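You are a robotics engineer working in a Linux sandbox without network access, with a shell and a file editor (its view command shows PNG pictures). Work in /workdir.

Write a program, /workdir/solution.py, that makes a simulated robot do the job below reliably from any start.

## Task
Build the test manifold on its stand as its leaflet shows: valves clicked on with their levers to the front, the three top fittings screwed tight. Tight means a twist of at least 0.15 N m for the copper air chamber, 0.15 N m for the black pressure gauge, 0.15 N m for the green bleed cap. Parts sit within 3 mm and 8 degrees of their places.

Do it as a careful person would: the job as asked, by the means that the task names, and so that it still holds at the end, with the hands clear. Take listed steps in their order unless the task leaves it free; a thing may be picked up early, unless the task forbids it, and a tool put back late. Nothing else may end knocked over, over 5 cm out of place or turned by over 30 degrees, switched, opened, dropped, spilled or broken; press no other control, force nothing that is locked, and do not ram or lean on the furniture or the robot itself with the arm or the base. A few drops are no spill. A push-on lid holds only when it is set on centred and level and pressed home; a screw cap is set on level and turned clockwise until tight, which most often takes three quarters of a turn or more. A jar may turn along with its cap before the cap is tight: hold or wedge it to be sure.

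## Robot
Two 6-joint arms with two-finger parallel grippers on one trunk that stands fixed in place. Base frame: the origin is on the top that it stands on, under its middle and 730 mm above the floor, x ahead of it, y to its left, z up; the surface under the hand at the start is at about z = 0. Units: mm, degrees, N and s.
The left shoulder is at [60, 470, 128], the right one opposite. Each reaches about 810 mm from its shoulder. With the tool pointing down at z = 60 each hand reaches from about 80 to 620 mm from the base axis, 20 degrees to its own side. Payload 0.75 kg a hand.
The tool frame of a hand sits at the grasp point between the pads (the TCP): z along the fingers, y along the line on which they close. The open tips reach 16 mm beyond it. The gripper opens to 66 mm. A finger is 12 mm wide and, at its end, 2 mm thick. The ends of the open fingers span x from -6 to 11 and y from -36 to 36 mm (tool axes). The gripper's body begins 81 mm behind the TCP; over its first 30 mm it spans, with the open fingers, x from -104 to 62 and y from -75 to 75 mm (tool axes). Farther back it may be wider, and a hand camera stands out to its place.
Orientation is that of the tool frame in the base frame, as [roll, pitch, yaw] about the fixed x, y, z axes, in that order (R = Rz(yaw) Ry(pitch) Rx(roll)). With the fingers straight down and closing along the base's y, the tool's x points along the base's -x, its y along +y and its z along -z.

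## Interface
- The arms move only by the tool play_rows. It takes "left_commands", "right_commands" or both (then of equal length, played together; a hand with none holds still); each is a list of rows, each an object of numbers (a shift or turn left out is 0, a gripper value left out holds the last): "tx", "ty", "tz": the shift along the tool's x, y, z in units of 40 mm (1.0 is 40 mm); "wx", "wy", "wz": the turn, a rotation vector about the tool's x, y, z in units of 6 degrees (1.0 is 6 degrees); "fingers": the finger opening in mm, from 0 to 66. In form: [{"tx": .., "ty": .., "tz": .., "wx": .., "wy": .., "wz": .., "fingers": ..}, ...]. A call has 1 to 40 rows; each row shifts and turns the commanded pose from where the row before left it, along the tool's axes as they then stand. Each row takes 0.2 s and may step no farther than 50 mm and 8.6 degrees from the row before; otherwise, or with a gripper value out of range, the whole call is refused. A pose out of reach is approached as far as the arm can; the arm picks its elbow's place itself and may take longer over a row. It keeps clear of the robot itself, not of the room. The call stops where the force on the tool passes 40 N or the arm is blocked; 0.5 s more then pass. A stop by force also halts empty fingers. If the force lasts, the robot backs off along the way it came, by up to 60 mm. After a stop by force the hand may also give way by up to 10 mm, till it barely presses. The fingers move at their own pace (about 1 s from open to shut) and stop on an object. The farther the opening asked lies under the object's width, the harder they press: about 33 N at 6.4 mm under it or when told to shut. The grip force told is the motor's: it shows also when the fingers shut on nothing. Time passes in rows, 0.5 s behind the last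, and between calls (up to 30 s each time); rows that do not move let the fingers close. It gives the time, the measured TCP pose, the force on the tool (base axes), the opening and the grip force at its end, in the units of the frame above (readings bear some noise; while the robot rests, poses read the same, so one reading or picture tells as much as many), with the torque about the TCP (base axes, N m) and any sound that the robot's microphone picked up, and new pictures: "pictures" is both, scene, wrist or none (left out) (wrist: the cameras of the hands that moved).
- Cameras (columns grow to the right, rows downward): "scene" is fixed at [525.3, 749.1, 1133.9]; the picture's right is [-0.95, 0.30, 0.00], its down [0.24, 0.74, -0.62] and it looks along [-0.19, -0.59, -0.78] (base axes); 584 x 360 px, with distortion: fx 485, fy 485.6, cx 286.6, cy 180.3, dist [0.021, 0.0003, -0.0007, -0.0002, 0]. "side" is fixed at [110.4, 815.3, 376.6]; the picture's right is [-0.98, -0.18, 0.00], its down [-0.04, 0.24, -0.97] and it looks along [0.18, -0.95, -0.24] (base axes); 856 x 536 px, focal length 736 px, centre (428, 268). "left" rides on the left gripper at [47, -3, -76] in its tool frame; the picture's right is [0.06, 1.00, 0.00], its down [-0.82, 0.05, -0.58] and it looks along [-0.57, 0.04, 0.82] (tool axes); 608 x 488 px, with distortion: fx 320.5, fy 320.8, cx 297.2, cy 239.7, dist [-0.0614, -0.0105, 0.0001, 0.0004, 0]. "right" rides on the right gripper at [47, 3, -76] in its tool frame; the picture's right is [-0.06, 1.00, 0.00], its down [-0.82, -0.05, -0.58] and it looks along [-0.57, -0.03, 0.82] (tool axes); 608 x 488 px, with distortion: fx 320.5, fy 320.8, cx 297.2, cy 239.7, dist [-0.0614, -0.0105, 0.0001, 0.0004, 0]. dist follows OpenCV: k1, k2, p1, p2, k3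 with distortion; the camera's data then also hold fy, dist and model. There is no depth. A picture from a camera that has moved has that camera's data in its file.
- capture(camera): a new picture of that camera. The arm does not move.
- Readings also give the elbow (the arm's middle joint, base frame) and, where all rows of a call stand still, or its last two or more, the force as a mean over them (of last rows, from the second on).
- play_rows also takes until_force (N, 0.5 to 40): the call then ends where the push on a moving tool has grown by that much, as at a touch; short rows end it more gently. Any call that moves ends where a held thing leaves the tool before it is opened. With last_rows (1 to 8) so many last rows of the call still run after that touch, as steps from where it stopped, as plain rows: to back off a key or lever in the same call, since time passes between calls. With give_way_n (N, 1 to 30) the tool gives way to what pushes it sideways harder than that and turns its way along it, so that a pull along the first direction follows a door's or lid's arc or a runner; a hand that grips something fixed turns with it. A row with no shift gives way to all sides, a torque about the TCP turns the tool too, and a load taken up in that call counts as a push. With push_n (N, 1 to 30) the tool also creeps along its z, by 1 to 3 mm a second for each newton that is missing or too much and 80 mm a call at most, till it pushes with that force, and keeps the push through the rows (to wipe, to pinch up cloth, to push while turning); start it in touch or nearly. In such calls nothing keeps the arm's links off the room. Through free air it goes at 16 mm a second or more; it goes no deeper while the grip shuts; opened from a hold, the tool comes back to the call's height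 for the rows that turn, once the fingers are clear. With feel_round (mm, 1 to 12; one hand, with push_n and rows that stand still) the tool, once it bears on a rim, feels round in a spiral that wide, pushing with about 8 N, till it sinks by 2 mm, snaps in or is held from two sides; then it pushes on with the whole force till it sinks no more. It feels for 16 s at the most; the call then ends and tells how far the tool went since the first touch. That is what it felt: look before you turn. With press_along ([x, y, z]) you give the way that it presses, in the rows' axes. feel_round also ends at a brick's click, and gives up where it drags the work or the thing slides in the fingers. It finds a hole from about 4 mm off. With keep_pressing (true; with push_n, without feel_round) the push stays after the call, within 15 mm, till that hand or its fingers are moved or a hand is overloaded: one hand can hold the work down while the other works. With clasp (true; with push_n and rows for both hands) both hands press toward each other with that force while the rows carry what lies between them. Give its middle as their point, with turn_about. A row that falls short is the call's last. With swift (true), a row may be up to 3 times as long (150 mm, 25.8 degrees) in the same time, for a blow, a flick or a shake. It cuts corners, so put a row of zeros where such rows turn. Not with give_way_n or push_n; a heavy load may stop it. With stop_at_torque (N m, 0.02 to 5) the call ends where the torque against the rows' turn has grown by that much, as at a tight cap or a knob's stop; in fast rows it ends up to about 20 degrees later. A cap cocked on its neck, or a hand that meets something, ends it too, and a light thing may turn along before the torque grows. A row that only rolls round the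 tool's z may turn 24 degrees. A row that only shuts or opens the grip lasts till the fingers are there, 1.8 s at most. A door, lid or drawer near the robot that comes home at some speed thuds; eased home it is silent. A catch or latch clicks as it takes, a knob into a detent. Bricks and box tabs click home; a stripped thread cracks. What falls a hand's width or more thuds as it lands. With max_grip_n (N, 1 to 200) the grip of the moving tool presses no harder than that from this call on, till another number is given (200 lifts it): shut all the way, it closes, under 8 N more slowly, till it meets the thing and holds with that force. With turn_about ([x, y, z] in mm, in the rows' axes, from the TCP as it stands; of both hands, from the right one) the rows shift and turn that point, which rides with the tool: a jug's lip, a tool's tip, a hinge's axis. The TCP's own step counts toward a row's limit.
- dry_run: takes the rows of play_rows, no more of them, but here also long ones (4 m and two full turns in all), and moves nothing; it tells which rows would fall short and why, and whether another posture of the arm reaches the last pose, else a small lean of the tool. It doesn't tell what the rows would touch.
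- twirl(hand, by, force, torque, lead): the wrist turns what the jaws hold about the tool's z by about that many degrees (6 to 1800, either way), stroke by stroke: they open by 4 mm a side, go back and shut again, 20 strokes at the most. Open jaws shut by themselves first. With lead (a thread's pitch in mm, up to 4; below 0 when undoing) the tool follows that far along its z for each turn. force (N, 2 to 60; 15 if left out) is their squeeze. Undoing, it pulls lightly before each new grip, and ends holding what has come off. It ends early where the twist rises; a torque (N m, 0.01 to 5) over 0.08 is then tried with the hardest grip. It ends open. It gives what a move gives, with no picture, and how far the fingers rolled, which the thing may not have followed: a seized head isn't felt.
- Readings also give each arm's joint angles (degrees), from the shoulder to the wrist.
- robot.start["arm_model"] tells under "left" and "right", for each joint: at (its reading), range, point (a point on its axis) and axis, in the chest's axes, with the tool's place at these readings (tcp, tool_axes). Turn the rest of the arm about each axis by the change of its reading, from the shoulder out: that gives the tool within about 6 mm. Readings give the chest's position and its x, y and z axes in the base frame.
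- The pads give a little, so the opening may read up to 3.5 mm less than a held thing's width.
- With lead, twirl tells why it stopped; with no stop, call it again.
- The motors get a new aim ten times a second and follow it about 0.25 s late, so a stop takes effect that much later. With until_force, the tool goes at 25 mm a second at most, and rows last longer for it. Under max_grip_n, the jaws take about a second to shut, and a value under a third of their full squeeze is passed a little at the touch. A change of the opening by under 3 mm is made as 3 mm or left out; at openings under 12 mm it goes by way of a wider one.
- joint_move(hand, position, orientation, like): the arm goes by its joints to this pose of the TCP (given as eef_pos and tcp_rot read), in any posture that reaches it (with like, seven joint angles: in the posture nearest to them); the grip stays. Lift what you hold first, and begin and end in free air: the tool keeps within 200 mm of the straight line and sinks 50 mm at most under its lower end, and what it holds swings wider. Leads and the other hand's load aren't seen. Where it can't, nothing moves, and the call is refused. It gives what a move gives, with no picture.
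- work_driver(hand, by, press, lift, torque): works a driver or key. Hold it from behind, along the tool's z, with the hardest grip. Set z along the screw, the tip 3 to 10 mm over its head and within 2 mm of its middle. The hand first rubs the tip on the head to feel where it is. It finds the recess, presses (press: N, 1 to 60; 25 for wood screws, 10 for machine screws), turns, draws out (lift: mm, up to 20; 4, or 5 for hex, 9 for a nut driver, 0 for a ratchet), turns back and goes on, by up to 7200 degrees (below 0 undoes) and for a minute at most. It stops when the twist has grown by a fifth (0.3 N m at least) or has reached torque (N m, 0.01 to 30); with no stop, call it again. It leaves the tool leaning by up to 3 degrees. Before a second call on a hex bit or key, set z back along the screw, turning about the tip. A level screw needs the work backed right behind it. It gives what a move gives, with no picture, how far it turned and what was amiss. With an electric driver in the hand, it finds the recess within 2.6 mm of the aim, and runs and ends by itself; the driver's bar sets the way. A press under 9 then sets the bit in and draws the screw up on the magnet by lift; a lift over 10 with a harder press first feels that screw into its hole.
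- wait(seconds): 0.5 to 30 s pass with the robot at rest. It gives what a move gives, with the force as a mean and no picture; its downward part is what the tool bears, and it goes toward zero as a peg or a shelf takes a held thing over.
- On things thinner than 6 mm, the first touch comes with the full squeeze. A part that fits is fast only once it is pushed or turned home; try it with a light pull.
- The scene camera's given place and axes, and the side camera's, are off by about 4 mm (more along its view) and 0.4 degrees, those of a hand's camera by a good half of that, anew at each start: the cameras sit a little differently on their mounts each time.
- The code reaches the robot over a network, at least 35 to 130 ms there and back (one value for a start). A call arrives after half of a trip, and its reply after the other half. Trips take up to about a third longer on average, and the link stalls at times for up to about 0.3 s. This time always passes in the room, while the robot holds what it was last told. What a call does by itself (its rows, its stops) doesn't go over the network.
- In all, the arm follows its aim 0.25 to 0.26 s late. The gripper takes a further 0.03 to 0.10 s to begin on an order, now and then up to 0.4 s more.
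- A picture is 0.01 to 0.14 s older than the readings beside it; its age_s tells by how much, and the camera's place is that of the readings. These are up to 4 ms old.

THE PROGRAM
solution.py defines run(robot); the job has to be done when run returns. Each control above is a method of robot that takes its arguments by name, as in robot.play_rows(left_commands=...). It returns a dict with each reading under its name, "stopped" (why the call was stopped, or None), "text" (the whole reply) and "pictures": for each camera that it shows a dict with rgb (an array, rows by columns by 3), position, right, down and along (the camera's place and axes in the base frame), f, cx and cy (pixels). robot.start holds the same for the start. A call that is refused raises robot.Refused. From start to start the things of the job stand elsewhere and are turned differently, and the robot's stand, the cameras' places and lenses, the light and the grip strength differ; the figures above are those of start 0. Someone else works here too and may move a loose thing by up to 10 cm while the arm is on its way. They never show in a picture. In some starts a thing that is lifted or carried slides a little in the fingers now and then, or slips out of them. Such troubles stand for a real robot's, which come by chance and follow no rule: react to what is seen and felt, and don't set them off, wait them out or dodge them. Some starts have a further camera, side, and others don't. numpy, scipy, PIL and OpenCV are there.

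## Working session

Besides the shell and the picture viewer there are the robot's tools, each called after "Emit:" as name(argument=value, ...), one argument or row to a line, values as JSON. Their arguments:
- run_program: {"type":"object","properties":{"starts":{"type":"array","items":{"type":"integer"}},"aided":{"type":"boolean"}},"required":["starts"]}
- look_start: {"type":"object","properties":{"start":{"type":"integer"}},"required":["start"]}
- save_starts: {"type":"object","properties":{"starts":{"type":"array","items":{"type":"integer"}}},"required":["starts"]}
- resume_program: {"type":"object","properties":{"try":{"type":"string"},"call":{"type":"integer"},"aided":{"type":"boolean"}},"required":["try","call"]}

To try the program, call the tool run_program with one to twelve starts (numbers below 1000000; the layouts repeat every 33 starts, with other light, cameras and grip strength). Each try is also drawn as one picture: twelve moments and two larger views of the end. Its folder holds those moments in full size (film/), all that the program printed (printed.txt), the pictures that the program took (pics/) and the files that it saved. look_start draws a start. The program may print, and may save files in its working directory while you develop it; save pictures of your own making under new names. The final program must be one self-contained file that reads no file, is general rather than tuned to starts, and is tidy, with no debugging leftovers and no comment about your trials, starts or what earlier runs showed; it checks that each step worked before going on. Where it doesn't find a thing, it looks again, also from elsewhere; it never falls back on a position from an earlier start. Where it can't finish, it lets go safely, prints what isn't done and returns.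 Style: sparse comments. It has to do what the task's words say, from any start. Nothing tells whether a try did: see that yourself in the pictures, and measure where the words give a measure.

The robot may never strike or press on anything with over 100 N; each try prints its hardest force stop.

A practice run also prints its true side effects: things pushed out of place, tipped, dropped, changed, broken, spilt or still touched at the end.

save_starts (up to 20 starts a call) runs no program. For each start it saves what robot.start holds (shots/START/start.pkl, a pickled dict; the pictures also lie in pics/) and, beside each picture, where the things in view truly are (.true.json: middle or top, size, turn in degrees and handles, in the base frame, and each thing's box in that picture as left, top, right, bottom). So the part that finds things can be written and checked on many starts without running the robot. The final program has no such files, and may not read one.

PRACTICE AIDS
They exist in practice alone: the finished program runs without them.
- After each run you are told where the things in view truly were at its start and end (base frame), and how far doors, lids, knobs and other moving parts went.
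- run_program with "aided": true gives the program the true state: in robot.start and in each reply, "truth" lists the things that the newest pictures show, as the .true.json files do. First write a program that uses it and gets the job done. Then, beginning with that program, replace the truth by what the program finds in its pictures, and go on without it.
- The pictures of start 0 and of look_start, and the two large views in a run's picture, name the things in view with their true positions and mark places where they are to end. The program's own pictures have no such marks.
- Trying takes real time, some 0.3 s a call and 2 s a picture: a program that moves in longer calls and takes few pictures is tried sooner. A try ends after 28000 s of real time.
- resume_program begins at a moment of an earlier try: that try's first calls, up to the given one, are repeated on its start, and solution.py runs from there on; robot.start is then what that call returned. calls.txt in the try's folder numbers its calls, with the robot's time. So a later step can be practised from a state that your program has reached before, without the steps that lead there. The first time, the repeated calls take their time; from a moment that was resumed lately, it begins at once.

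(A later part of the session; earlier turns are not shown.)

```bash
cd /workdir; ls; wc -l src/*.py; for d in runs/029_start*; do echo "== $d"; grep -E '^(TROUBLE|CRASH|STOPPED|END|lost)' $d/log.txt | cut -c1-200; done
```

```text
__pycache__
dev
pics
runs
shots
solution.py
src
src_bak5
start0
v
   162 src/a_geom.py
   167 src/b_shapes.py
    67 src/c_paint.py
   140 src/d_photo.py
   165 src/e_arm.py
   161 src/f_parts.py
   135 src/g_fit.py
   100 src/g_map.py
   328 src/h_world.py
   102 src/i_room.py
   277 src/j_plan.py
   267 src/k_hands.py
   198 src/l_build.py
   266 src/m_job.py
  2535 total
== runs/029_start0
lost [] stand [351.82 -91.81]
TROUBLE Trouble('the header slipped out') call 48 ['put_aside', 'hover', 'go', 'check']
TROUBLE Trouble('things have moved') call 359 ['install', 'fetch', 'take']
TROUBLE Trouble('the right hand met something') call 434 ['install', 'fetch', 'take', 'settle']
TROUBLE Trouble('things have moved') call 493 ['install', 'fetch', 'take']
TROUBLE Trouble('the header does not go in') call 728 ['install', 'enter']
TROUBLE Trouble('the right arm was stopped: True') call 787 ['install', 'fetch', 'take', 'settle', 'slide', 'check']
TROUBLE Trouble('the right arm was stopped: True') call 795 ['install', 'fetch', 'take', 'settle', 'slide', 'check']
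TROUBLE Trouble('the right arm was stopped: True') call 802 ['install', 'fetch', 'take', 'settle', 'slide', 'check']
TROUBLE Trouble('the right arm was stopped: True') call 809 ['install', 'fetch', 'take', 'settle', 'slide', 'check']
TROUBLE Trouble('the right arm was stopped: True') call 816 ['install', 'fetch', 'take', 'settle', 'slide', 'check']
TROUBLE Trouble('the right arm was stopped: True') call 823 ['install', 'fetch', 'take', 'settle', 'slide', 'check']
TROUBLE Trouble('the right arm was stopped: True') call 830 ['install', 'fetch', 'take', 'settle', 'slide', 'check']
TROUBLE Trouble('the right arm was stopped: True') call 837 ['install', 'fetch', 'take', 'settle', 'slide', 'check']
STOPPED the right arm was stopped: True
END [('cap', -80.0, 226.3), ('gauge', 0, 231.3), ('chamber', 80.0, 250.8)] calls 841 real 2090 cpu 164
== runs/029_start1
lost [] stand [ 361.91 -138.51]
TROUBLE Trouble('things have moved') call 104 ['install', 'fetch', 'take']
TROUBLE Trouble('the gauge is not where it was') call 660 ['install', 'fetch', 'take', 'confirm']
TROUBLE Trouble('the chamber has slid in the fingers') call 806 ['install', 'fetch', 'hand_over']
END [] calls 926 real 2930 cpu 165
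== runs/029_start13
lost [] stand [360.91 -86.07]
TROUBLE Trouble('the sleeve 2 is not seen in the hand') call 444 ['install', 'fetch', 'hand_over']
TROUBLE Trouble('the sleeve 2 is not seen in the hand') call 458 ['install', 'fetch', 'hand_over']
TROUBLE Trouble('the sleeve 2 is not seen in the hand') call 473 ['install', 'fetch', 'hand_over']
TROUBLE Trouble('the sleeve 2 has slid in the fingers') call 482 ['install', 'fetch', 'hand_over']
TROUBLE Trouble('the sleeve 2 has slid in the fingers') call 490 ['install', 'fetch', 'hand_over']
TROUBLE Trouble('the sleeve 2 has slid in the fingers') call 498 ['install', 'fetch', 'hand_over']
TROUBLE Trouble('the sleeve 2 has slid in the fingers') call 506 ['install', 'fetch', 'hand_over']
TROUBLE Trouble('the right hand met something') call 816 ['install', 'fetch', 'take', 'settle']
END [] calls 955 real 3129 cpu 162
== runs/029_start2
lost [] stand [307.32 -90.17]
TROUBLE Trouble('the red is not in its place') call 134 ['install', 'inspect']
TROUBLE Trouble('the red is not in its place') call 154 ['install', 'inspect']
TROUBLE Trouble('the red is not in its place') call 175 ['install', 'inspect']
TROUBLE Trouble('the red is not in its place') call 194 ['install', 'inspect']
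TROUBLE Trouble('the red is not in its place') call 211 ['install', 'inspect']
TROUBLE Trouble('the red is not in its place') call 228 ['install', 'inspect']
TROUBLE Trouble('the red is not in its place') call 248 ['install', 'inspect']
TROUBLE Trouble('the red is not in its place') call 266 ['install', 'inspect']
STOPPED the red is not in its place
END [('red', 80.0, 65), ('yellow', 0, 65), ('blue', -80.0, 65), ('pipe', 80.0, 130), ('pipe', 0, 130), ('pipe', -80.0, 130), ('sleeve', 80.0, 127), ('sleeve', -80.0, 127), ('header', 0, 192), ('cap', 
== runs/029_start3
lost [] stand [ 358.72 -185.41]
TROUBLE Trouble('the sleeve 1 does not go in') call 544 ['install', 'enter']
TROUBLE Trouble('the right arm was stopped: stopped in row 5 (right hand): the held thing left the tool; the commanded pose is now the measured one') call 586 ['install', 'lower', 'push', 'check']
TROUBLE Trouble('the cap is not fast') call 818 ['install']
TROUBLE Cramped('there is no way to take the chamber') call 943 ['install', 'fetch']
TROUBLE Cramped('there is no way to take the chamber') call 945 ['install', 'fetch']
TROUBLE Cramped('there is no way to take the chamber') call 947 ['install', 'fetch']
TROUBLE Cramped('there is no way to take the chamber') call 949 ['install', 'fetch']
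TROUBLE Cramped('there is no way to take the chamber') call 951 ['install', 'fetch']
TROUBLE Cramped('there is no way to take the chamber') call 953 ['install', 'fetch']
TROUBLE Cramped('there is no way to take the chamber') call 955 ['install', 'fetch']
TROUBLE Cramped('there is no way to take the chamber') call 957 ['install', 'fetch']
STOPPED there is no way to take the chamber
END [('chamber', 80.0, 250.8)] calls 961 real 3066 cpu 179
== runs/029_start5
lost ['yellow'] stand [ 314.27 -189.56]
TROUBLE Cramped('there is no way to take the yellow') call 86 ['install', 'fetch']
TROUBLE Cramped('there is no way to take the yellow') call 88 ['install', 'fetch']
TROUBLE Cramped('there is no way to take the yellow') call 90 ['install', 'fetch']
TROUBLE Cramped('there is no way to take the yellow') call 92 ['install', 'fetch']
TROUBLE Cramped('there is no way to take the yellow') call 94 ['install', 'fetch']
TROUBLE Cramped('there is no way to take the yellow') call 96 ['install', 'fetch']
TROUBLE Cramped('there is no way to take the yellow') call 98 ['install', 'fetch']
TROUBLE Cramped('there is no way to take the yellow') call 100 ['install', 'fetch']
STOPPED there is no way to take the yellow
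END [('yellow', 0, 65), ('blue', -80.0, 65), ('pipe', 80.0, 130), ('pipe', 0, 130), ('pipe', -80.0, 130), ('sleeve', 80.0, 127), ('sleeve', -80.0, 127), ('header', 0, 192), ('cap', -80.0, 226.3), ('ga
== runs/029_start6
lost [] stand [366.54 -86.95]
TROUBLE Trouble('the sleeve 2 is not in its place') call 426 ['install', 'inspect']
TROUBLE Trouble('the chamber has slid in the fingers') call 680 ['install', 'fetch', 'hand_over']
END [] calls 781 real 2622 cpu 166
== runs/029_start7
lost [] stand [358.46 -91.32]
TROUBLE Trouble('the red slipped out') call 45 ['install', 'fetch', 'retreat', 'slide', 'check']
TROUBLE Trouble('the blue slipped out') call 193 ['install', 'fetch', 'retreat', 'slide', 'check']
TROUBLE Trouble('the blue slipped out') call 212 ['install', 'fetch', 'retreat', 'slide', 'check']
TROUBLE Trouble('the pipe 3 slipped out') call 386 ['install', 'hover', 'go', 'check']
TROUBLE Trouble('the chamber slipped out') call 695 ['install', 'fetch', 'hand_over', 'go', 'check']
END [] calls 819 real 2630 cpu 162
== runs/029_start8
lost [] stand [ 360.99 -194.54]
TROUBLE Trouble('the right hand met something') call 68 ['install', 'fetch', 'take', 'settle']
TROUBLE Trouble('the right hand met something') call 79 ['install', 'fetch', 'take', 'settle']
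TROUBLE Trouble('the right hand met something') call 132 ['install', 'fetch', 'take', 'settle']
TROUBLE Trouble('the right hand met something') call 139 ['install', 'fetch', 'take', 'settle']
TROUBLE Trouble('the right hand met something') call 145 ['install', 'fetch', 'take', 'settle']
TROUBLE Trouble('the gauge slipped out') call 754 ['install', 'fetch', 'retreat', 'slide', 'check']
END [] calls 977 real 2937 cpu 167
== runs/029_start9
lost [] stand [306.13 -91.01]
TROUBLE Trouble('the sleeve 1 is not seen in the hand') call 377 ['install', 'fetch', 'hand_over']
TROUBLE Trouble('out of reach') call 758 ['install', 'enter', 'lift', 'slide']
TROUBLE Trouble('the chamber is not in its place') call 825 ['install', 'inspect']
TROUBLE Trouble('the right hand met something') call 834 ['install', 'fetch', 'take', 'settle']
END [] calls 868 real 2797 cpu 172
```

```bash
cd /workdir; cat src/m_job.py
```

```text
# ---------------------------------------------------------------- the job

# each hand's tool places for the first look round: x, y, z, yaw and tilt
SURVEY = {
    'right': [(310, -145, 260, 0, 0), (350, -250, 240, -60, 15), (150, -250, 240, 30, 15), (200, -100, 240, 120, 15),
              (330, -250, 230, 90, 0), (250, -350, 240, 150, 15), (350, -450, 240, 90, 15), (450, -450, 240, 60, 15),
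              (250, -350, 240, 30, 15), (300, -400, 260, 0, 0)],
    'left': [(280, 0, 240, -75, -15), (250, 50, 240, 0, 15), (150, 150, 240, 0, 15), (300, 250, 240, -90, 15),
             (350, 200, 240, -150, 15), (380, 50, 230, -120, -15), (450, 350, 240, -60, 15), (330, 250, 260, 0, 0)],
}
# each step: the sort of part, its place along the stand and its height
STEPS = [('red', PITCH, 65), ('yellow', 0, 65), ('blue', -PITCH, 65),
         ('pipe', PITCH, 130), ('pipe', 0, 130), ('pipe', -PITCH, 130),
         ('sleeve', PITCH, 127), ('sleeve', -PITCH, 127), ('header', 0, 192),
         ('cap', -PITCH, 226.3), ('gauge', 0, 231.3), ('chamber', PITCH, 250.8)]
# each sort: how deep it goes onto its seat, the lean of the tool that it bears, and the most that it is pushed with
SEATS = {'pipe': (20, 34, 8), 'sleeve': (80, 62, 4), 'header': (20, 28, 12),
         **dict.fromkeys(VALVES, (18.8, 28, 32)), **dict.fromkeys(FITTINGS, (11.7, 24, 4))}
TRIES = 8


def place_of(step):
    sort, y, z = step
    return frame(rz(180 if sort in VALVES else 90), (0, y, z))


class Job:
    def __init__(self, robot):
        self.world = World(robot)
        self.hands, self.placed, self.clicked = Hands(self.world), {}, set()
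        self.mishaps = Trouble, robot.Refused, np.linalg.LinAlgError

    def attempt(self, action, *args):
        """Does one piece of work, with new tries after a mishap."""
        for _ in range(TRIES):
            try:
                return action(*args)
            except self.mishaps as mishap:
                last = mishap
                trace('TROUBLE', repr(mishap))
                self.recover()
        raise Trouble(str(last))

    def recover(self):
        for arm in sorted(self.world.arms.values(), key=lambda arm: self.hands.load(arm) is not None):
            with contextlib.suppress(*self.mishaps):
                self.hands.withdraw(arm)

    def survey(self):
        world, photos = self.world, []
        for side, stops in SURVEY.items():
            arm = world.arms[side]
            for x, y, z, yaw, tilt in stops:
                with contextlib.suppress(Trouble):
                    self.hands.go(arm, arm.joints_for(frame(rz(yaw) @ ry(tilt) @ DOWN, (x, y, z))), 66)
                    photos.append(self.hands.snap(arm))
        world.calibrate(photos)
        world.chart(photos)
        world.find_lost(photos)
        trace('survey', photos)

    def goal(self, step, thing):
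        entry, lean, _ = SEATS[thing.sort]
        if thing.sort in FITTINGS and STEPS[8] in self.placed:
            return Goal(thing, self.placed[STEPS[8]], inv(place_of(STEPS[8])) @ place_of(step), thing.symmetries, entry, lean)
        return Goal(thing, self.world.stand, place_of(step), thing.symmetries, entry, lean)

    def ghosts(self, steps):
        """The parts of these steps, as they will stand."""
        return [(self.world.kinds[step[0]].shape, self.world.stand.pose @ place_of(step)) for step in steps]

    def loose(self):
        return [thing for thing in self.world.known() if thing is not self.world.stand and not thing.seated]

    def distance(self, thing, steps):
        return clearance(self.ghosts(steps), apply(thing.pose, thing.kind.skin), limit=200.0)

    def free_spot(self, thing):
        """A goal on the bare table, well away from everything."""
        world, kind = self.world, thing.free_kind
        steady = kind.rests[(kind.rests[:, 2, 3] < 40)]
        ways = (steady[:, None] @ thing.symmetries).reshape(-1, 4, 4)
        rest = ways[(ways[:, 2, :3] @ thing.pose[2, :3] - ways[:, 2, 3] / 100).argmax()]
        inside = ndimage.distance_transform_edt(world.table.sure) * CELL > kind.shape.radius + 25
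        spots = GRID[::3, ::3][inside[::3, ::3]]
        poses = np.array([frame(rz(yaw), spot) for spot in spots for yaw in turns(4, 180)])
        X = apply(rest, kind.skin[::1 + len(kind.skin) // 40]) @ poses[:, :3, :3].transpose(0, 2, 1) + poses[:, None, :3, 3]
        places = poses[:, :3, 3]
        score = clearance(Room(world, world.right, [thing], []).solids, X, limit=55.0)
        score += 0.4 * clearance(self.ghosts(STEPS), X, limit=130.0) - 0.02 * np.linalg.norm(places - thing.pose[:3, 3], axis=1)
        score -= np.interp(places[:, 0], (0, 160, 330, 600), (70, 0, 0, 14))
        for side in ['right'] + ['left'] * int(norm(thing.pose[:2, 3] - SHOULDER['right'][:2]) > 580):
            score -= np.maximum(np.abs(np.linalg.norm((places - SHOULDER[side])[:, :2], axis=1) - 370) - 170, 0)
        spot = shifted(poses[(score + RNG.uniform(0, 4, len(score))).argmax()], rest[2, 3] * EZ)
        variants = np.concatenate([frame(rz(yaw) @ rest[:3, :3]) @ thing.symmetries for yaw in (0, 180)])
        trace('spot', thing.name, spot[:3, 3], score.max())
        return Goal(thing, world.stand, inv(world.stand.pose) @ spot, variants)

    def put_aside(self, thing, goal=None):
        self.locate([thing])
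        goal = goal or self.free_spot(thing)
        seating = Seating(self.hands, goal, self.hands.fetch(self.hands.planner(goal)))
        seating.hover()
        seating.look()
        seating.lower(0)
        if not self.hands.sight(seating.release(), thing):
            self.hands.confirm(thing)

    def make_room(self):
        """Moves the parts that are in the manifold's way, or that it would fence in."""
        for thing in sorted(self.loose(), key=lambda thing: -thing.pose[2, 3]):
            if thing.local is None or thing.sort in VALVES or self.distance(thing, STEPS) > 110:
                continue
            k = max(k for k, step in enumerate(STEPS) if step[0] == thing.sort)
            costs = (Planner(self.world, self.goal(STEPS[k], thing), more=self.ghosts(STEPS[:n])).pick[0] for n in (k, 0))
            if self.distance(thing, STEPS) < 12 or next(costs) > min(next(costs) + 0.9, 9):
                with contextlib.suppress(Trouble):
                    self.attempt(self.put_aside, thing)

    def locate(self, things):
        """Searches till one of these parts has a known place; other lost ones are sought only near by."""
        for thing in self.world.lost():
            if thing.local is None and thing.last_seen is not None:
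                self.hands.search(thing, 1)
        if all(thing.local is None for thing in things):
            self.hands.search(things[0])
        if all(thing.local is None for thing in things):
            raise Trouble(f'no {things[0].sort} is to be found')

    def choose(self, step):
        things = [thing for thing in self.world.things.values() if thing.sort == step[0] and not thing.seated]
        self.locate(things)
        for thing in self.loose():
            if thing.holder is not None and thing not in things:
                self.put_aside(thing)
        known = [thing for thing in things if thing.local is not None]
        chosen = min(known, key=lambda thing: (thing.holder is None, self.distance(thing, [step])))
        for thing in self.loose():
            if thing is not chosen and self.distance(thing, [step]) < 8:
                self.put_aside(thing)
        return chosen

    def in_place(self, goal):
        beside, above, turn = goal.error()
        trace('error', goal.thing.name, beside, above, turn)
        return beside < 3.5 and abs(above) < 4.5 and turn < (4.5 if goal.clicks else 6)

    def inspect(self, step, thing, photo):
        """Sees that a part is where it belongs, and from then on takes it to be there."""
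        world, goal = self.world, self.goal(step, thing)
        if not (self.hands.sight(photo, thing) and self.in_place(goal)):
            self.hands.confirm(thing, 25)
            if not self.in_place(goal):
                raise Trouble(f'the {thing.name} is not in its place')
        world.put_on_stand(thing, world.stand.pose @ place_of(step), spread(0.6, 0.6, 0.3, 0.4, 0.4, 0.6))
        thing.seated, self.placed[step] = True, thing

    def prepare(self, goal):
        """A planner for the goal. Where the way is hard, the part or a neighbour is first moved if that helps."""
        thing, planner = goal.thing, self.hands.planner(goal)
        if thing.holder is not None or planner.pick[0] < (4.2 if thing.sort in FITTINGS else 3.2):
            return planner
        options = [(planner.pick[0], None)]
        for other in self.loose():
            if norm(other.pose[:3, 3] - thing.pose[:3, 3]) < 55 + other.kind.shape.radius and other.sort != 'pipe':
                spot, lying = self.free_spot(other), other.local
                cost = 1 + (other is not thing) + self.hands.planner(spot).pick[0]
                if cost + 0.5 < planner.pick[0]:
                    other.local = spot.pose @ spot.variants[0]
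                    options.append((cost + self.hands.planner(goal).pick[0], spot))
                    other.local = lying
        spot = min(options, key=lambda option: option[0])[1]
        if spot is None:
            return planner
        self.put_aside(spot.thing, spot)
        return self.hands.planner(goal)

    def install(self, step):
        hands, thing = self.hands, self.choose(step)
        goal = self.goal(step, thing)
        beside, above, turn = goal.error()
        begun = thing.holder is None and beside < 4.5 and -5 < above < goal.entry - 3 and turn < 25
        if begun and not (goal.clicks or goal.threaded) and self.in_place(goal):
            return self.inspect(step, thing, hands.view(thing.pose[:3, 3], [], 190, 25))
        try:
            seating = Seating(hands, goal, hands.take_in_place(goal) if begun else hands.fetch(self.prepare(goal)))
        except Cramped:
            if thing.holder is not None:
                self.put_aside(thing)
            raise
        seating.arm.sounds = ''
        if not begun:
            self.clicked.discard(thing)
            seating.hover()
            trace('checkpoint', 'hover')
            seating.enter()
        seating.lower(4 if thing in self.clicked else SEATS[thing.sort][2], -9 if goal.clicks else -4)
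        if 'snap' in seating.arm.sounds:
            self.clicked.add(thing)
        fast = Screwing(seating, 6 if begun else 3).run() if goal.threaded else thing in self.clicked or not goal.clicks
        photo = seating.release()
        if not fast and not begun:
            hands.sight(photo, thing)
            raise Trouble(f'the {thing.name} is not fast')
        self.inspect(step, thing, photo)

    def review(self):
        """Looks over what is built, and takes back the steps that have come undone."""
        world, sights = self.world, []
        middle = apply(world.stand.pose, (0, 0, 0.6 * max(step[2] for step in self.placed)))
        photos = [self.hands.view(middle, sights, 260, 20) for _ in range(2)]
        for thing in self.placed.values():
            world.loosen(thing, spread(1.5, 1.5))
        seen = {thing: [] for thing in self.placed.values()}
        for photo in photos:
            world.recall(photo)
            world.observe(photo, world.stand)
            for thing in seen:
                seen[thing].append(world.observe(photo, thing, [NUDGED]))
            trace('photo', photo, 'review')
        for step, thing in list(self.placed.items()):
            goal = Goal(thing, world.stand, place_of(step), thing.symmetries)
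            if (False in seen[thing] and True not in seen[thing]) or not self.in_place(goal):
                thing.seated = False
                del self.placed[step]
                with contextlib.suppress(Trouble):
                    self.inspect(step, thing, self.hands.view(thing.pose[:3, 3], [], 190, 20))

    def left_to_do(self):
        steps = [step for step in STEPS if step not in self.placed]
        valves = [self.world.things[step[0]] for step in steps if step[0] in VALVES]
        first = [thing.sort for thing in valves if thing.local is not None and self.distance(thing, STEPS) < 40]
        return sorted(steps, key=lambda step: step[0] not in first)

    def build(self):
        self.make_room()
        for _ in range(2 * len(STEPS)):
            if not self.left_to_do():
                break
            self.hands.barred.clear()
            self.attempt(self.install, self.left_to_do()[0])
            trace('checkpoint', 'step%d' % len(self.placed))
            if len(self.placed) in (8, len(STEPS)):
                self.attempt(self.review)

    def leave(self):
        for thing in self.loose():
            if thing.holder is not None:
                with contextlib.suppress(Trouble):
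                    self.attempt(self.put_aside, thing)
        for arm in self.world.arms.values():
            with contextlib.suppress(Trouble):
                self.attempt(self.hands.park, arm)


def run(robot):
    job = Job(robot)
    try:
        job.survey()
        job.build()
    except job.mishaps as mishap:
        print('Stopped:', mishap)
    job.leave()
    for sort, y, _ in job.left_to_do():
        print(f'Not done: {sort} at {y:.0f} mm along the stand')
```

```bash
cd /workdir; cat src/l_build.py
```

```text
# ---------------------------------------------------------------- seating

PECKS = [(0, 0)] * 4 + [tuple(r * rz(a + 20 * r)[:2, 0]) for r, n in ((1.5, 5), (3.0, 9)) for a in turns(n)]
TIGHT, FREE_TWIST = 0.21, 0.07


class Seating:
    """A held part on its way down the line to its seat."""

    def __init__(self, hands, goal, variant):
        self.hands, self.world, self.goal, self.variant = hands, hands.world, goal, variant
        self.thing, self.arm = goal.thing, goal.thing.holder
        self.shift, self.trim, self.watched = np.zeros(3), np.zeros(6), False

    def part_at(self, rise):
        return shifted(self.goal.pose @ self.variant, self.shift + rise * EZ)

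    def tool_at(self, rise):
        return self.part_at(rise) @ inv(self.thing.local)

    def joints_at(self, rise):
        q = self.arm.joints_for(self.tool_at(rise))
        if q is None:
            raise Trouble('out of reach')
        return q

    @property
    def rise(self):
        return self.thing.pose[2, 3] - self.goal.pose[2, 3]

    def foot(self):
        down = -self.variant[2, :3]
        return down * (self.thing.kind.shape.cloud @ down).max()

    def miss(self):
        """How far the part's lower end lies beside its line."""
        return (apply(self.thing.pose, self.foot()) - apply(self.part_at(0), self.foot()))[:2]

    def look(self, slight=1.0):
        """Measures the part against what is built; True if the camera that shows it best finds it."""
        seen = []
        for arm in [self.arm.mate] * self.watched + [self.arm]:
            photo = self.hands.snap(arm)
            self.world.observe_built(photo)
            seen.append(self.hands.see_load(self.thing, photo, 0.1 if any(seen) else slight))
        return any(seen[:1] if self.thing.sort == 'sleeve' else seen)

    def watch(self):
        """Brings the other hand's camera to where it sees the part and its seat from the side."""
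        arm, entry = self.arm, self.goal.entry
        way = [arm.q] + [arm.joints_for(T) for T in (self.tool_at(entry), self.tool_at(0), backed(self.tool_at(0), BACK))]
        solids = [solid for q in way if q is not None for solid in arm_solids(arm, q, self.thing.grasp.opening)]
        foot = apply(self.part_at(entry), self.foot())
        with contextlib.suppress(Trouble):
            self.hands.vantage(foot + 8 * EZ, [arm.pose[:3, :3] @ SIGHT], 200, 15, solids)
            self.watched = True

    def hover(self):
        self.hands.park(self.arm.mate)
        height = self.goal.entry + HOVER
        self.hands.go(self.arm, self.joints_at(height + 12 * (self.arm.joints_for(self.tool_at(height + 12), 4) is not None)))

    def push(self, force, ahead):
        """Presses straight down from where the part now is, and keeps the hand over the seat."""
        arm = self.arm
        here, q = self.joints_at(self.rise), self.joints_at(self.rise - ahead)
        lag = arm.friction(q) * np.clip((q - here) / ahead / 0.03, -1, 1)
        aim = q + sag(arm.side, q) + lag + arm.strain(q, -force * EZ, self.part_at(self.rise)[:3, 3]) + self.trim
        arm.send([aim] * 3, step=5)
        self.hands.check(arm)
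        self.trim += np.clip(0.5 * (self.joints_at(self.rise) - arm.q), -0.4, 0.4)
        trace('push', force, self.rise, self.miss(), self.thing.pose[:2, 2], arm.force)

    def peck(self):
        """Lowers the part lightly along its line; True if it has gone in."""
        entry, force = self.goal.entry, 0
        for _ in range(18):
            before = self.rise
            gentle = entry + 1 < before < entry + 5.5 and norm(self.miss()) > 1.0
            self.push(0 if gentle else force, 0.7 if gentle else float(np.clip(before - entry - 3.5, 2.5, 6)))
            force += 1.5 * (before - self.rise < 0.8 and not gentle) - 0.75 * (before - self.rise > 2 and force > 0)
            if self.rise < entry - 3.5 or force > (3.5 if self.rise < entry + 4 else 6.5):
                break
        return self.rise < entry - 3.5

    def lift(self, height):
        self.arm.ease()
        self.hands.slide(self.arm, self.tool_at(self.goal.entry + height), 8)

    def enter(self):
        """Tries round the seat till the part is both felt and seen to go in."""
        goal = self.goal
        for k, offset in enumerate(PECKS):
            self.shift = np.r_[offset, 0]
            trace('peck', offset)
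            if not self.watched and k == (0 if self.thing.sort == 'sleeve' else 2):
                self.watch()
            self.lift(HOVER if k % 2 == 0 else 7)
            if k % 2 == 0 and not self.look() and not self.look():
                raise Trouble(f'the {self.thing.name} is not seen in the hand')
            if self.peck():
                self.lower(0, goal.entry - 11)
                seen = self.look(1.5)
                trace('entered', self.rise, self.miss())
                if (seen or not self.watched) and self.rise < goal.entry - 3 and norm(self.miss()) < 6:
                    return
        raise Trouble(f'the {self.thing.name} does not go in')

    def lower(self, most, depth=-4.0):
        """Feeds the part down its line, with more force only where it sticks."""
        force, stuck = 0, 0
        for _ in range(40):
            before = self.rise
            if before < depth or (self.goal.clicks and 'snap' in self.arm.sounds):
                break
            self.push(force, float(np.clip(before - max(depth, 0), 2.0, 12)))
            stuck = stuck + 1 if before - self.rise < 1.0 else 0
            if stuck and force >= most and (most > 10 or stuck > 1):
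                break
            force = min(most, force + 4 * bool(stuck))

    def release(self):
        """Lets go, backs off and sees where the part has come to rest."""
        arm, thing = self.arm, self.thing
        arm.ease()
        if thing.holder is arm:
            self.world.put_down(thing, spread(1.5, 3))
        arm.fingers(thing.grasp.opening)
        self.hands.retreat(arm, -arm.pose[:3, 2], BACK)
        return self.hands.snap(arm)


class Screwing:
    """Turns a fitting that sits on its nipple clockwise, stroke by stroke, till it is tight."""

    def __init__(self, seating, push):
        self.arm, self.goal, self.thing, self.push = seating.arm, seating.goal, seating.thing, push
        self.start, self.opening = seating.tool_at(seating.rise), self.thing.grasp.opening
        self.low, self.high = self.goal.sweep(Room(seating.world, self.arm, [self.thing]), self.start, self.opening, 5)
        self.sink = float(np.clip(seating.rise, 0, THREAD))
        self.at, self.done = 0.0, 0.0
        seating.world.put_down(self.thing, spread(1, 2))

    def turn(self, to, holding=True, **options):
        arm, angles = self.arm, np.linspace(self.at, to, 2 + int(abs(to - self.at) / 8))[1:]
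        sunk = np.minimum(self.sink, (self.done + holding * (angles - self.at)) * LEAD / 360)
        path = [arm.joints_for(shifted(self.goal.turned(self.start, a), -z * EZ)) for a, z in zip(angles, sunk)]
        if any(q is None for q in path):
            raise Trouble('out of reach')
        force = -self.push * holding * EZ
        aims = [aim + arm.strain(q, force, self.thing.pose[:3, 3]) for aim, q in zip(arm.aims_for(path), path)]
        arm.send(aims + aims[-1:] * 2, **options)
        if arm.stopped:
            to = float(np.interp(0, sorted(q[5] - arm.q[5] for q in path), sorted(angles)))
        self.at, self.done = to, self.done + holding * (to - self.at)
        trace('turn', holding, self.at, self.done, self.twist(), arm.torque, arm.force)

    def twist(self):
        axis = self.arm.pose[:3, 2]
        return float(self.arm.torque @ axis / axis[2] - FREE_TWIST / -axis[2])

    def regrip(self):
        arm = self.arm
        arm.fingers(self.opening)
        self.turn(self.low, False)
        if arm.stopped:
            raise Trouble(f'the {arm.side} arm was stopped: {arm.stopped}')
        arm.fingers(0)
        if abs(arm.gap - self.thing.gap) > 5:
            raise Trouble(f'the {self.thing.name} is not on its nipple')

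    def tighten(self):
        """Goes on in small steps; True once the twist is enough, or stays high while the fingers slip."""
        twists = []
        if self.high - self.at < 36:
            self.regrip()
        while len(twists) < 9 and self.at + 4 <= self.high:
            self.turn(self.at + 4)
            twists.append(self.twist())
            if len(twists) > 1 and np.mean(twists[-2:]) > TIGHT:
                return True
            if len(twists) > 3 and np.mean(twists[-3:]) < 0.06:
                return False
        return np.mean(twists[-4:]) > 0.13

    def run(self):
        if self.high - self.low < 36:
            raise Trouble(f'there is no room to turn the {self.thing.name}')
        for _ in range(90):
            if self.done > 5 * 360:
                break
            if self.high - self.at < 12:
                self.regrip()
            self.turn(self.high, stop_at_torque=0.1)
            if (self.arm.stopped or self.twist() > 0.1) and self.tighten():
                return True
        return False
```

```bash
cd /workdir; cat src/k_hands.py src/e_arm.py
```

```text
# ---------------------------------------------------------------- handling

PARK = {'left': frame(rz(-30) @ DOWN, (230, 340, 270)), 'right': frame(rz(30) @ DOWN, (230, -400, 270))}
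SIGHT = unit(vec(-1, 0, 1))
SEARCH_SPOTS = corners((160, 330, 490), (-460, -280, -100, 80, 240), (0,))
FOAM_GRIP = 4


def play_in_fingers(local, axis, amount):
    """How a held part may have slid, swung and rolled."""
    A, along, across = carry(np.eye(3), PAD, local[:3, 3]), local[:3, :3] @ axis, min(amount, 2.5)
    slide, roll = np.r_[amount * along, 0, 0, 0], np.r_[0, 0, 0, 3 * amount * along]
    swings = spread(across, 0.1 * amount, across, 0.4 * amount, 2.5 * amount, 0.4 * amount)
    return A @ (swings + np.outer(slide, slide) + np.outer(roll, roll)) @ A.T


class Hands:
    """Moves, looks, grasps and handovers, each of them checked."""

    def __init__(self, world):
        self.world, self.barred = world, set()

    def load(self, arm):
        return next((thing for thing in self.world.known() if thing.holder is arm), None)

    def check(self, arm):
        thing, stopped = self.load(arm), arm.stopped
        if thing is not None and (stopped or arm.gap < thing.gap - 4):
            arm.wait_for_fingers()
            thing.gap = arm.gap
            if arm.gap < 9:
                self.world.lose(thing)
                raise Trouble(f'the {thing.name} slipped out')
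        if stopped:
            raise Trouble(f'the {arm.side} arm was stopped: {stopped}')

    def go(self, arm, q, fingers=None):
        if q is None:
            raise Trouble('out of reach')
        stops = [q] if np.abs(q - arm.q).max() < 1 else Room(self.world, arm).route(q, max(arm.gap, fingers or 0))
        if stops is None:
            raise Trouble('no free way')
        arm.play([stop for stop in stops for _ in range(3)][:-2], fingers=fingers, step=45 if self.load(arm) is None else 30)
        self.check(arm)

    def park(self, arm):
        if apart(arm.pose, PARK[arm.side])[0] > 25:
            self.go(arm, arm.joints_for(PARK[arm.side]))

    def slide(self, arm, T, step=15):
        path = arm.line(arm.pose, T)
        if path is None:
            raise Trouble('out of reach')
        arm.play(path[1:], step=step)
        self.check(arm)

    def settle(self, arm, T, tolerance, step=10):
        """Slides to a pose and corrects what is left; raises if something is in the way."""
        run_up = between(T, arm.pose, 7 / max(apart(arm.pose, T)[0], 7))
        self.slide(arm, T, step)
        for _ in range(3):
            path = [arm.joints_for(U) for U in (run_up, run_up, T)]
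            if max(apart(arm.pose, T)) < tolerance or apart(arm.pose, T)[0] > 9 or any(q is None for q in path):
                break
            arm.play(path, step=8)
            self.check(arm)
        if apart(arm.pose, T)[0] > 4:
            raise Trouble(f'the {arm.side} hand met something')

    def retreat(self, arm, way, far):
        """Slides along a direction, as far as the arm's reach allows."""
        for share in (1, 0.7, 0.45, 0.25):
            T = shifted(arm.pose, share * far * way)
            if arm.line(arm.pose, T, 1) is not None:
                return self.slide(arm, T, 10)

    def withdraw(self, arm):
        """Brings a hand out of a tight place after a step has failed."""
        arm.ease()
        if self.load(arm) is None and arm.grip > 1.5 and arm.gap > 5:
            arm.fingers(max(arm.gap + 2 * SPARE, 40 if arm.gap > 20 else 0))
        for _ in range(3):
            if Room(self.world, arm).gaps([arm.q], arm.gap)[0] > 12:
                break
            if self.load(arm) is None:
                return self.retreat(arm, -arm.pose[:3, 2], BACK)
            self.retreat(arm, EZ, 35)

    # looking

    def snap(self, arm):
        reply = arm.send([arm.aim], picture=True)
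        return self.world.develop(arm, reply['pictures'][arm.side])

    def view(self, point, sights, far=230, slope=65):
        return self.snap(self.vantage(point, sights, far, slope))

    def vantage(self, point, sights, far, slope, more_solids=()):
        """Aims a free hand's camera at a point, from a side that is not yet among the sights; gives the arm."""
        options = []
        for arm in self.world.arms.values():
            for yaw, tip, more in itertools.product(turns(12), (-40, -20, 0, 20, 35), (0, 60, 140)):
                R = rz(yaw) @ ry(tip) @ DOWN
                sight = R @ SIGHT
                T = frame(R, point - (far + more) * sight - R @ arm.mount[:3, 3])
                q = None if self.load(arm) is not None or T[2, 3] < 135 else arm.joints_for(T, 6)
                if q is not None:
                    cost = strain_of(q) + np.abs(q - arm.q).sum() / 500 + more / 130 + abs(45 + tip - slope) / 50
                    cost += RNG.uniform(0, 0.2) + 2 * sum(max(0, 1 - angle(sight, old) / 55) for old in sights)
                    options.append((cost, arm, q, sight, far + more))
        for _, arm, q, sight, reach in sorted(options, key=lambda option: option[0])[:80]:
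            parked = arm_solids(arm.mate, arm.mate.joints_for(PARK[arm.mate.side]), 66)
            room = Room(self.world, arm, [self.load(arm.mate)], parked if self.load(arm.mate) is None else None)
            room.solids += more_solids
            if room.gaps([q], 66)[0] > 25 and clearance(room.solids, point - np.outer(np.arange(70, reach, 15), sight)) > 12:
                if self.load(arm.mate) is None:
                    self.park(arm.mate)
                self.go(arm, q, 66)
                sights.append(sight)
                return arm
        raise Trouble('no place to look from')

    def sight(self, photo, thing):
        """Measures a loose part, along with what is built."""
        self.world.observe_built(photo, thing)
        seen = self.world.observe(photo, thing, [NUDGED])
        trace('photo', photo, 'sight')
        return seen

    def confirm(self, thing, slope=65):
        """Looks at a part from other sides; gives up its place if it is not there."""
        sights = []
        if not any(self.sight(self.view(thing.pose[:3, 3], sights, 190, slope), thing) for _ in range(2)):
            self.world.lose(thing)
            raise Trouble(f'the {thing.name} is not where it was')

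    def search(self, thing, patience=99):
        """Looks for what is lost, beginning where this part was last seen."""
        world, spots = self.world, list(SEARCH_SPOTS)
        if thing.last_seen is None:
            spots = [spot for spot in world.table.unexplained() if spot[1] < 320] + spots
        else:
            spots = [thing.last_seen] + sorted(spots, key=lambda spot: norm(spot - thing.last_seen))
        for spot in spots[:patience]:
            photos, sights = [], []
            with contextlib.suppress(Trouble):
                for _ in range(3 if spot is spots[0] else 2):
                    photos.append(self.view(spot + 20 * EZ, sights, 280))
                    world.observe(photos[-1], world.stand)
                    world.check_loose(photos[-1])
            if photos:
                world.find_lost(photos)
                for photo in photos:
                    trace('photo', photo, 'search')
            if thing.local is not None:
                return

    def see_load(self, thing, photo, slight=0.6):
        """Measures how a held part sits in the fingers."""
        slightly, *widely = (play_in_fingers(thing.local, thing.grasp.axis, amount) for amount in (slight, 4, 12))
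        self.world.loosen(thing, slightly)
        seen = self.world.observe(photo, thing, widely)
        trace('photo', photo, 'load')
        return seen

    # grasping

    def take_hold(self, arm, thing, grasp):
        foam = thing.sort == 'sleeve'
        arm.fingers(0, max_grip_n=FOAM_GRIP if foam else 200)
        arm.wait_for_fingers()
        trace('grip', thing.name, grasp.width, arm.gap, arm.grip)
        if not grasp.width - (14 if foam else 7) < arm.gap < grasp.width + 5:
            self.barred.add((arm, grasp.key))
            raise Trouble(f'the {thing.name} was missed')
        local = inv(arm.pose) @ thing.pose
        middle = apply(local, apply(grasp.pose, PAD))
        axis, across = local[:3, :3] @ grasp.axis, local[:3, :3] @ grasp.pose[:3, 1]
        turn = swing(across, EY) if grasp.flat else swing(axis, axis * (1, 0, 1))
        local = shifted(turned(local, turn, middle), -middle[1] * EY)
        if thing.round:
            local[:3, 0], local[:3, 1] = np.cross(EY, local[:3, 2]), EY
        self.world.put(thing, local, play_in_fingers(local, grasp.axis, 1.4) + spread(0.4, 1), arm)
        thing.grasp, thing.gap, thing.seated = grasp, arm.gap, False

    def take(self, arm, thing, grasp, opening, still_free=lambda: True):
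        """Closes a hand on a part that rests somewhere."""
        world = self.world
        for again in (False, True):
            self.park(arm.mate)
            T = thing.pose @ grasp.pose
            far = next((far for far in (BACK, 45) if arm.joints_for(backed(T, far), 1) is not None), 35)
            self.go(arm, arm.joints_for(backed(T, far)), opening)
            photo, lost = self.snap(arm), len(world.lost())
            world.loosen(thing, spread(0.5, 1))
            if self.sight(photo, thing) or again:
                break
            self.confirm(thing)
        world.check_loose(photo)
        if len(world.lost()) > lost or not still_free():
            raise Trouble('things have moved')
        T = thing.pose @ grasp.pose
        self.settle(arm, backed(T, 30), 2.0, 15)
        self.settle(arm, T, 1.2)
        self.take_hold(arm, thing, grasp)

    def hand_over(self, giver, thing, grasp, meeting):
        taker, hold = giver.mate, thing.local
        self.park(taker)
        self.go(giver, giver.joints_for(meeting @ inv(thing.local)))
        self.see_load(thing, self.snap(giver))
        self.go(taker, taker.joints_for(backed(thing.pose @ grasp.pose, BACK)), grasp.opening)
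        seen = self.see_load(thing, self.snap(taker))
        if apart(hold, thing.local)[0] > 5 or apart(hold, thing.local)[1] > 12:
            raise Trouble(f'the {thing.name} has slid in the fingers')
        self.settle(taker, backed(thing.pose @ grasp.pose, 32), 2.0, 15)
        if not self.see_load(thing, self.snap(taker)) and not seen:
            self.barred.add((taker, grasp.key))
            raise Trouble(f'the {thing.name} is not seen in the hand')
        self.settle(taker, backed(thing.pose @ grasp.pose, 28), 2.0)
        self.settle(taker, thing.pose @ grasp.pose, 1.2, 8)
        opening = thing.grasp.opening
        self.take_hold(taker, thing, grasp)
        giver.fingers(opening)
        self.retreat(giver, -giver.pose[:3, 2], BACK)
        self.check(taker)
        self.see_load(thing, self.snap(giver))
        self.see_load(thing, self.snap(taker))

    def planner(self, goal):
        return Planner(self.world, goal, self.barred)

    def fetch(self, planner):
        """Gets a part into a hand that can set it in; gives the goal's variant for that."""
        thing = planner.thing
        if thing.holder is None:
            cost, arm, grasp, opening = planner.pick
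            trace('pick', thing.name, cost, arm and arm.side, grasp and grasp.key)
            if arm is None:
                self.barred.clear()
                raise Cramped(f'there is no way to take the {thing.name}')
            self.take(arm, thing, grasp, opening, lambda: planner.reach_in(arm, grasp)[1] is not None)
            self.retreat(arm, EZ, LIFT)
        self.see_load(thing, self.snap(thing.holder))
        for passes in (2, 2, 1, 0):
            arm, hold = thing.holder, Grasp(inv(thing.local), thing.grasp.width)
            cost, grasp, meeting = planner.onward(arm, hold, passes)
            trace('onward', cost, grasp and grasp.key, hold.pose[:3, 3], hold.pose[:3, 2])
            if cost == np.inf:
                break
            if grasp is None:
                return planner.seat(arm, hold)[1]
            self.hand_over(arm, thing, grasp, meeting)
        raise Cramped(f'there is no way to bring the {thing.name}')

    def take_in_place(self, goal):
        """Takes hold of a part that is in its seat but not yet home; gives its variant."""
        thing = goal.thing
        planner = Planner(self.world, goal)
        arm = min(planner.rooms, key=lambda arm: planner.best_final(arm)[0])
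        grasp = planner.best_final(arm)[1]
        if grasp is None:
            raise Trouble(f'there is no way to take the {thing.name}')
        thing.local = thing.local @ inv(goal.nearest()) @ planner.seat(arm, grasp)[1]
        self.take(arm, thing, grasp, grasp.opening)
        return goal.nearest()

# ---------------------------------------------------------------- arms

FRICTION = vec(0.25, 0.17, 0.19, 0.06, 0.1, 0.27)
BINDING = vec(0, 0.085, 0.085, 0.05, 0.08, 0)
STIFFNESS = vec(1.25, 4.5, 4.5, 0.88, 1.15, 0.42)
DROOP = vec(0, 0.161, 0.133, 1.0, 0.25, 3.3)
ROW_KEYS = 'tx', 'ty', 'tz', 'wx', 'wy', 'wz'


class Trouble(Exception):
    """A step did not go as planned."""


class Cramped(Trouble):
    """No grasp does what is needed."""


def weight(side, q):
    """The torque with which each joint carries the arm."""
    T, axes, points = chain(side, q)
    links = ((0.8, (points[1] + points[2]) / 2, 2), (0.7, (points[2] + points[3]) / 2, 4),
             (0.8, apply(T, (-10, 0, -110)), 6))
    torque = np.zeros(6)
    for mass, middle, joints in links:
        torque[:joints] += (np.cross(middle - points, 0.00981 * mass * EZ) * axes).sum(1)[:joints]
    return torque


def sag(side, q):
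    return weight(side, q) * DROOP


class Arm:
    """One arm: its readings, its estimated errors and the aim that its motors have."""

    def __init__(self, robot, side):
        self.robot, self.side = robot, side
        self.offsets, self.base = np.zeros(6), np.zeros(3)
        self.mount, self.wobble = np.eye(4), np.zeros(6)
        self.read(robot.start)
        self.lag, self.wear, self.mate = np.zeros(6), np.ones(6), None
        self.stopped, self.sounds = None, ''
        self.aim = self.q + sag(side, self.q)

    def read(self, reply):
        side = self.side
        R = Rotation.from_euler('xyz', reply[side + '_tcp_rot'], degrees=True).as_matrix()
        told = np.delete(reply[side + '_joint angles'], 2) * SENSE[side]
        q = inverse(side, frame(R, reply[side + '_eef_pos']), told)
        self.q = told if q is None or np.abs(q - told).max() > 1 else q
        self.gap, self.grip = reply[side + '_finger_gap'], reply[side + '_finger_force']
        self.force = np.array(reply.get(side + '_mean force', reply[side + '_ft_force']), float)
        self.torque = np.array(reply[side + '_ft_torque'], float)

    def pose_at(self, q):
        T = shifted(forward(self.side, q + self.offsets), self.base)
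        return frame(rotv(self.wobble[3:]) @ T[:3, :3], T[:3, 3] + self.wobble[:3])

    @property
    def pose(self):
        return self.pose_at(self.q)

    def joints_for(self, T, spare=0):
        """The readings at which the tool truly has this pose, or None."""
        T = frame(rotv(-self.wobble[3:]) @ T[:3, :3], T[:3, 3] - self.wobble[:3] - self.base)
        q = inverse(self.side, T)
        return None if q is None or slack(q - self.offsets) < spare else q - self.offsets

    def line(self, A, B, spare=0):
        """Joint angles along the straight way between two poses, or None."""
        far, turn = apart(A, B)
        path = [self.joints_for(between(A, B, s), spare) for s in np.linspace(0, 1, 2 + int(far / 14 + turn / 8))]
        return None if any(q is None for q in path) or np.abs(np.diff(path, axis=0)).max() > 40 else path

    def friction(self, q):
        """How far each joint trails its aim."""
        return self.wear * (FRICTION + BINDING * np.abs(weight(self.side, q)))

    def strain(self, q, force, point, torque=(0, 0, 0)):
        """How far the aim has to lie from q for the hand to press on a point with this force and torque."""
        _, axes, points = chain(self.side, q + self.offsets)
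        moment = np.cross(point - self.base - points, force) / 1000 + torque
        return (moment * axes).sum(1) / STIFFNESS

    def rows_to(self, aims, step):
        rows, last = [], self.aim
        for aim in aims:
            n = 1
            while True:
                poses = [forward(self.side, last + (aim - last) * s) for s in np.linspace(0, 1, n + 1)]
                steps = [inv(a) @ b for a, b in zip(poses, poses[1:])]
                values = [np.r_[D[:3, 3] / 40, logr(D[:3, :3]) / 6] for D in steps]
                excess = max(max(norm(v[:3]) * 40 / step, norm(v[3:]) * 6 / 8.3) for v in values)
                excess = max(excess, np.abs(aim - last).max() / n / 12)
                if excess <= 1:
                    break
                n = max(n + 1, int(n * excess))
            rows += [dict(zip(ROW_KEYS, map(float, v))) for v in values]
            last = aim
        return rows

    def send(self, aims, step=45, fingers=None, picture=False, **options):
        """Plays the aims; sets .stopped if the robot did not go through with them."""
        rows = self.rows_to(aims, step)
        if fingers is not None:
            rows[0]['fingers'] = float(np.clip(fingers, 0, 66))
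        for k in range(0, len(rows), 40):
            shown = 'wrist' if picture and k + 40 >= len(rows) else 'none'
            reply = self.robot.play_rows(**{self.side + '_commands': rows[k:k + 40]}, pictures=shown, **options)
            self.take(reply)
            if self.stopped:
                return reply
        self.aim = aims[-1]
        return reply

    def take(self, reply):
        self.read(reply)
        self.mate.read(reply)
        self.stopped = reply['stopped'] or 'out of reach' in reply['text']
        self.sounds += ''.join(line for line in reply['text'].splitlines() if 'heard' in line)
        trace('reply', self.side, reply)
        if self.stopped:
            self.anchor()

    def anchor(self):
        """Takes the arm to hang freely from its aim."""
        self.lag = np.zeros(6)
        self.aim = self.q + sag(self.side, self.q)

    def aims_for(self, path):
        """Aims that make up for the arm's weight and friction along a path."""
        aims, last = [], self.q
        for q in path:
            self.lag = self.lag + (self.friction(q) * np.sign(q - last) - self.lag) * np.minimum(1, np.abs(q - last) / 0.12)
            aims.append(q + sag(self.side, q) + self.lag)
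            last = q
        return aims

    def play(self, path, free=True, **options):
        """Takes the joints through the path and then eases the aim, so that they don't creep on."""
        way, aims = path[-1] - self.q, self.aims_for(path)
        telling = np.sign(self.lag) * (np.abs(way) > 0.2) * (np.abs(way).max() < 8)
        reply = self.send(aims + [aims[-1]] * 2 + [aims[-1] - self.lag], **options)
        self.lag = np.zeros(6)
        if free:
            self.wear = np.clip(self.wear + 0.12 * telling * np.clip(path[-1] - self.q, -0.4, 0.4), 0.5, 1.6)
            trace('rest', self.side, way, path[-1] - self.q)
            self.anchor()
        return reply

    def fingers(self, opening, **options):
        return self.send([self.aim] * 2, fingers=opening, **options)

    def wait_for_fingers(self):
        for _ in range(6):
            before = self.gap
            self.send([self.aim] * 4)
            if abs(self.gap - before) < 0.7:
                break

    def ease(self):
        """Takes all push off the tool."""
        self.send([self.q + sag(self.side, self.q)] * 3, step=8)
        self.anchor()
```

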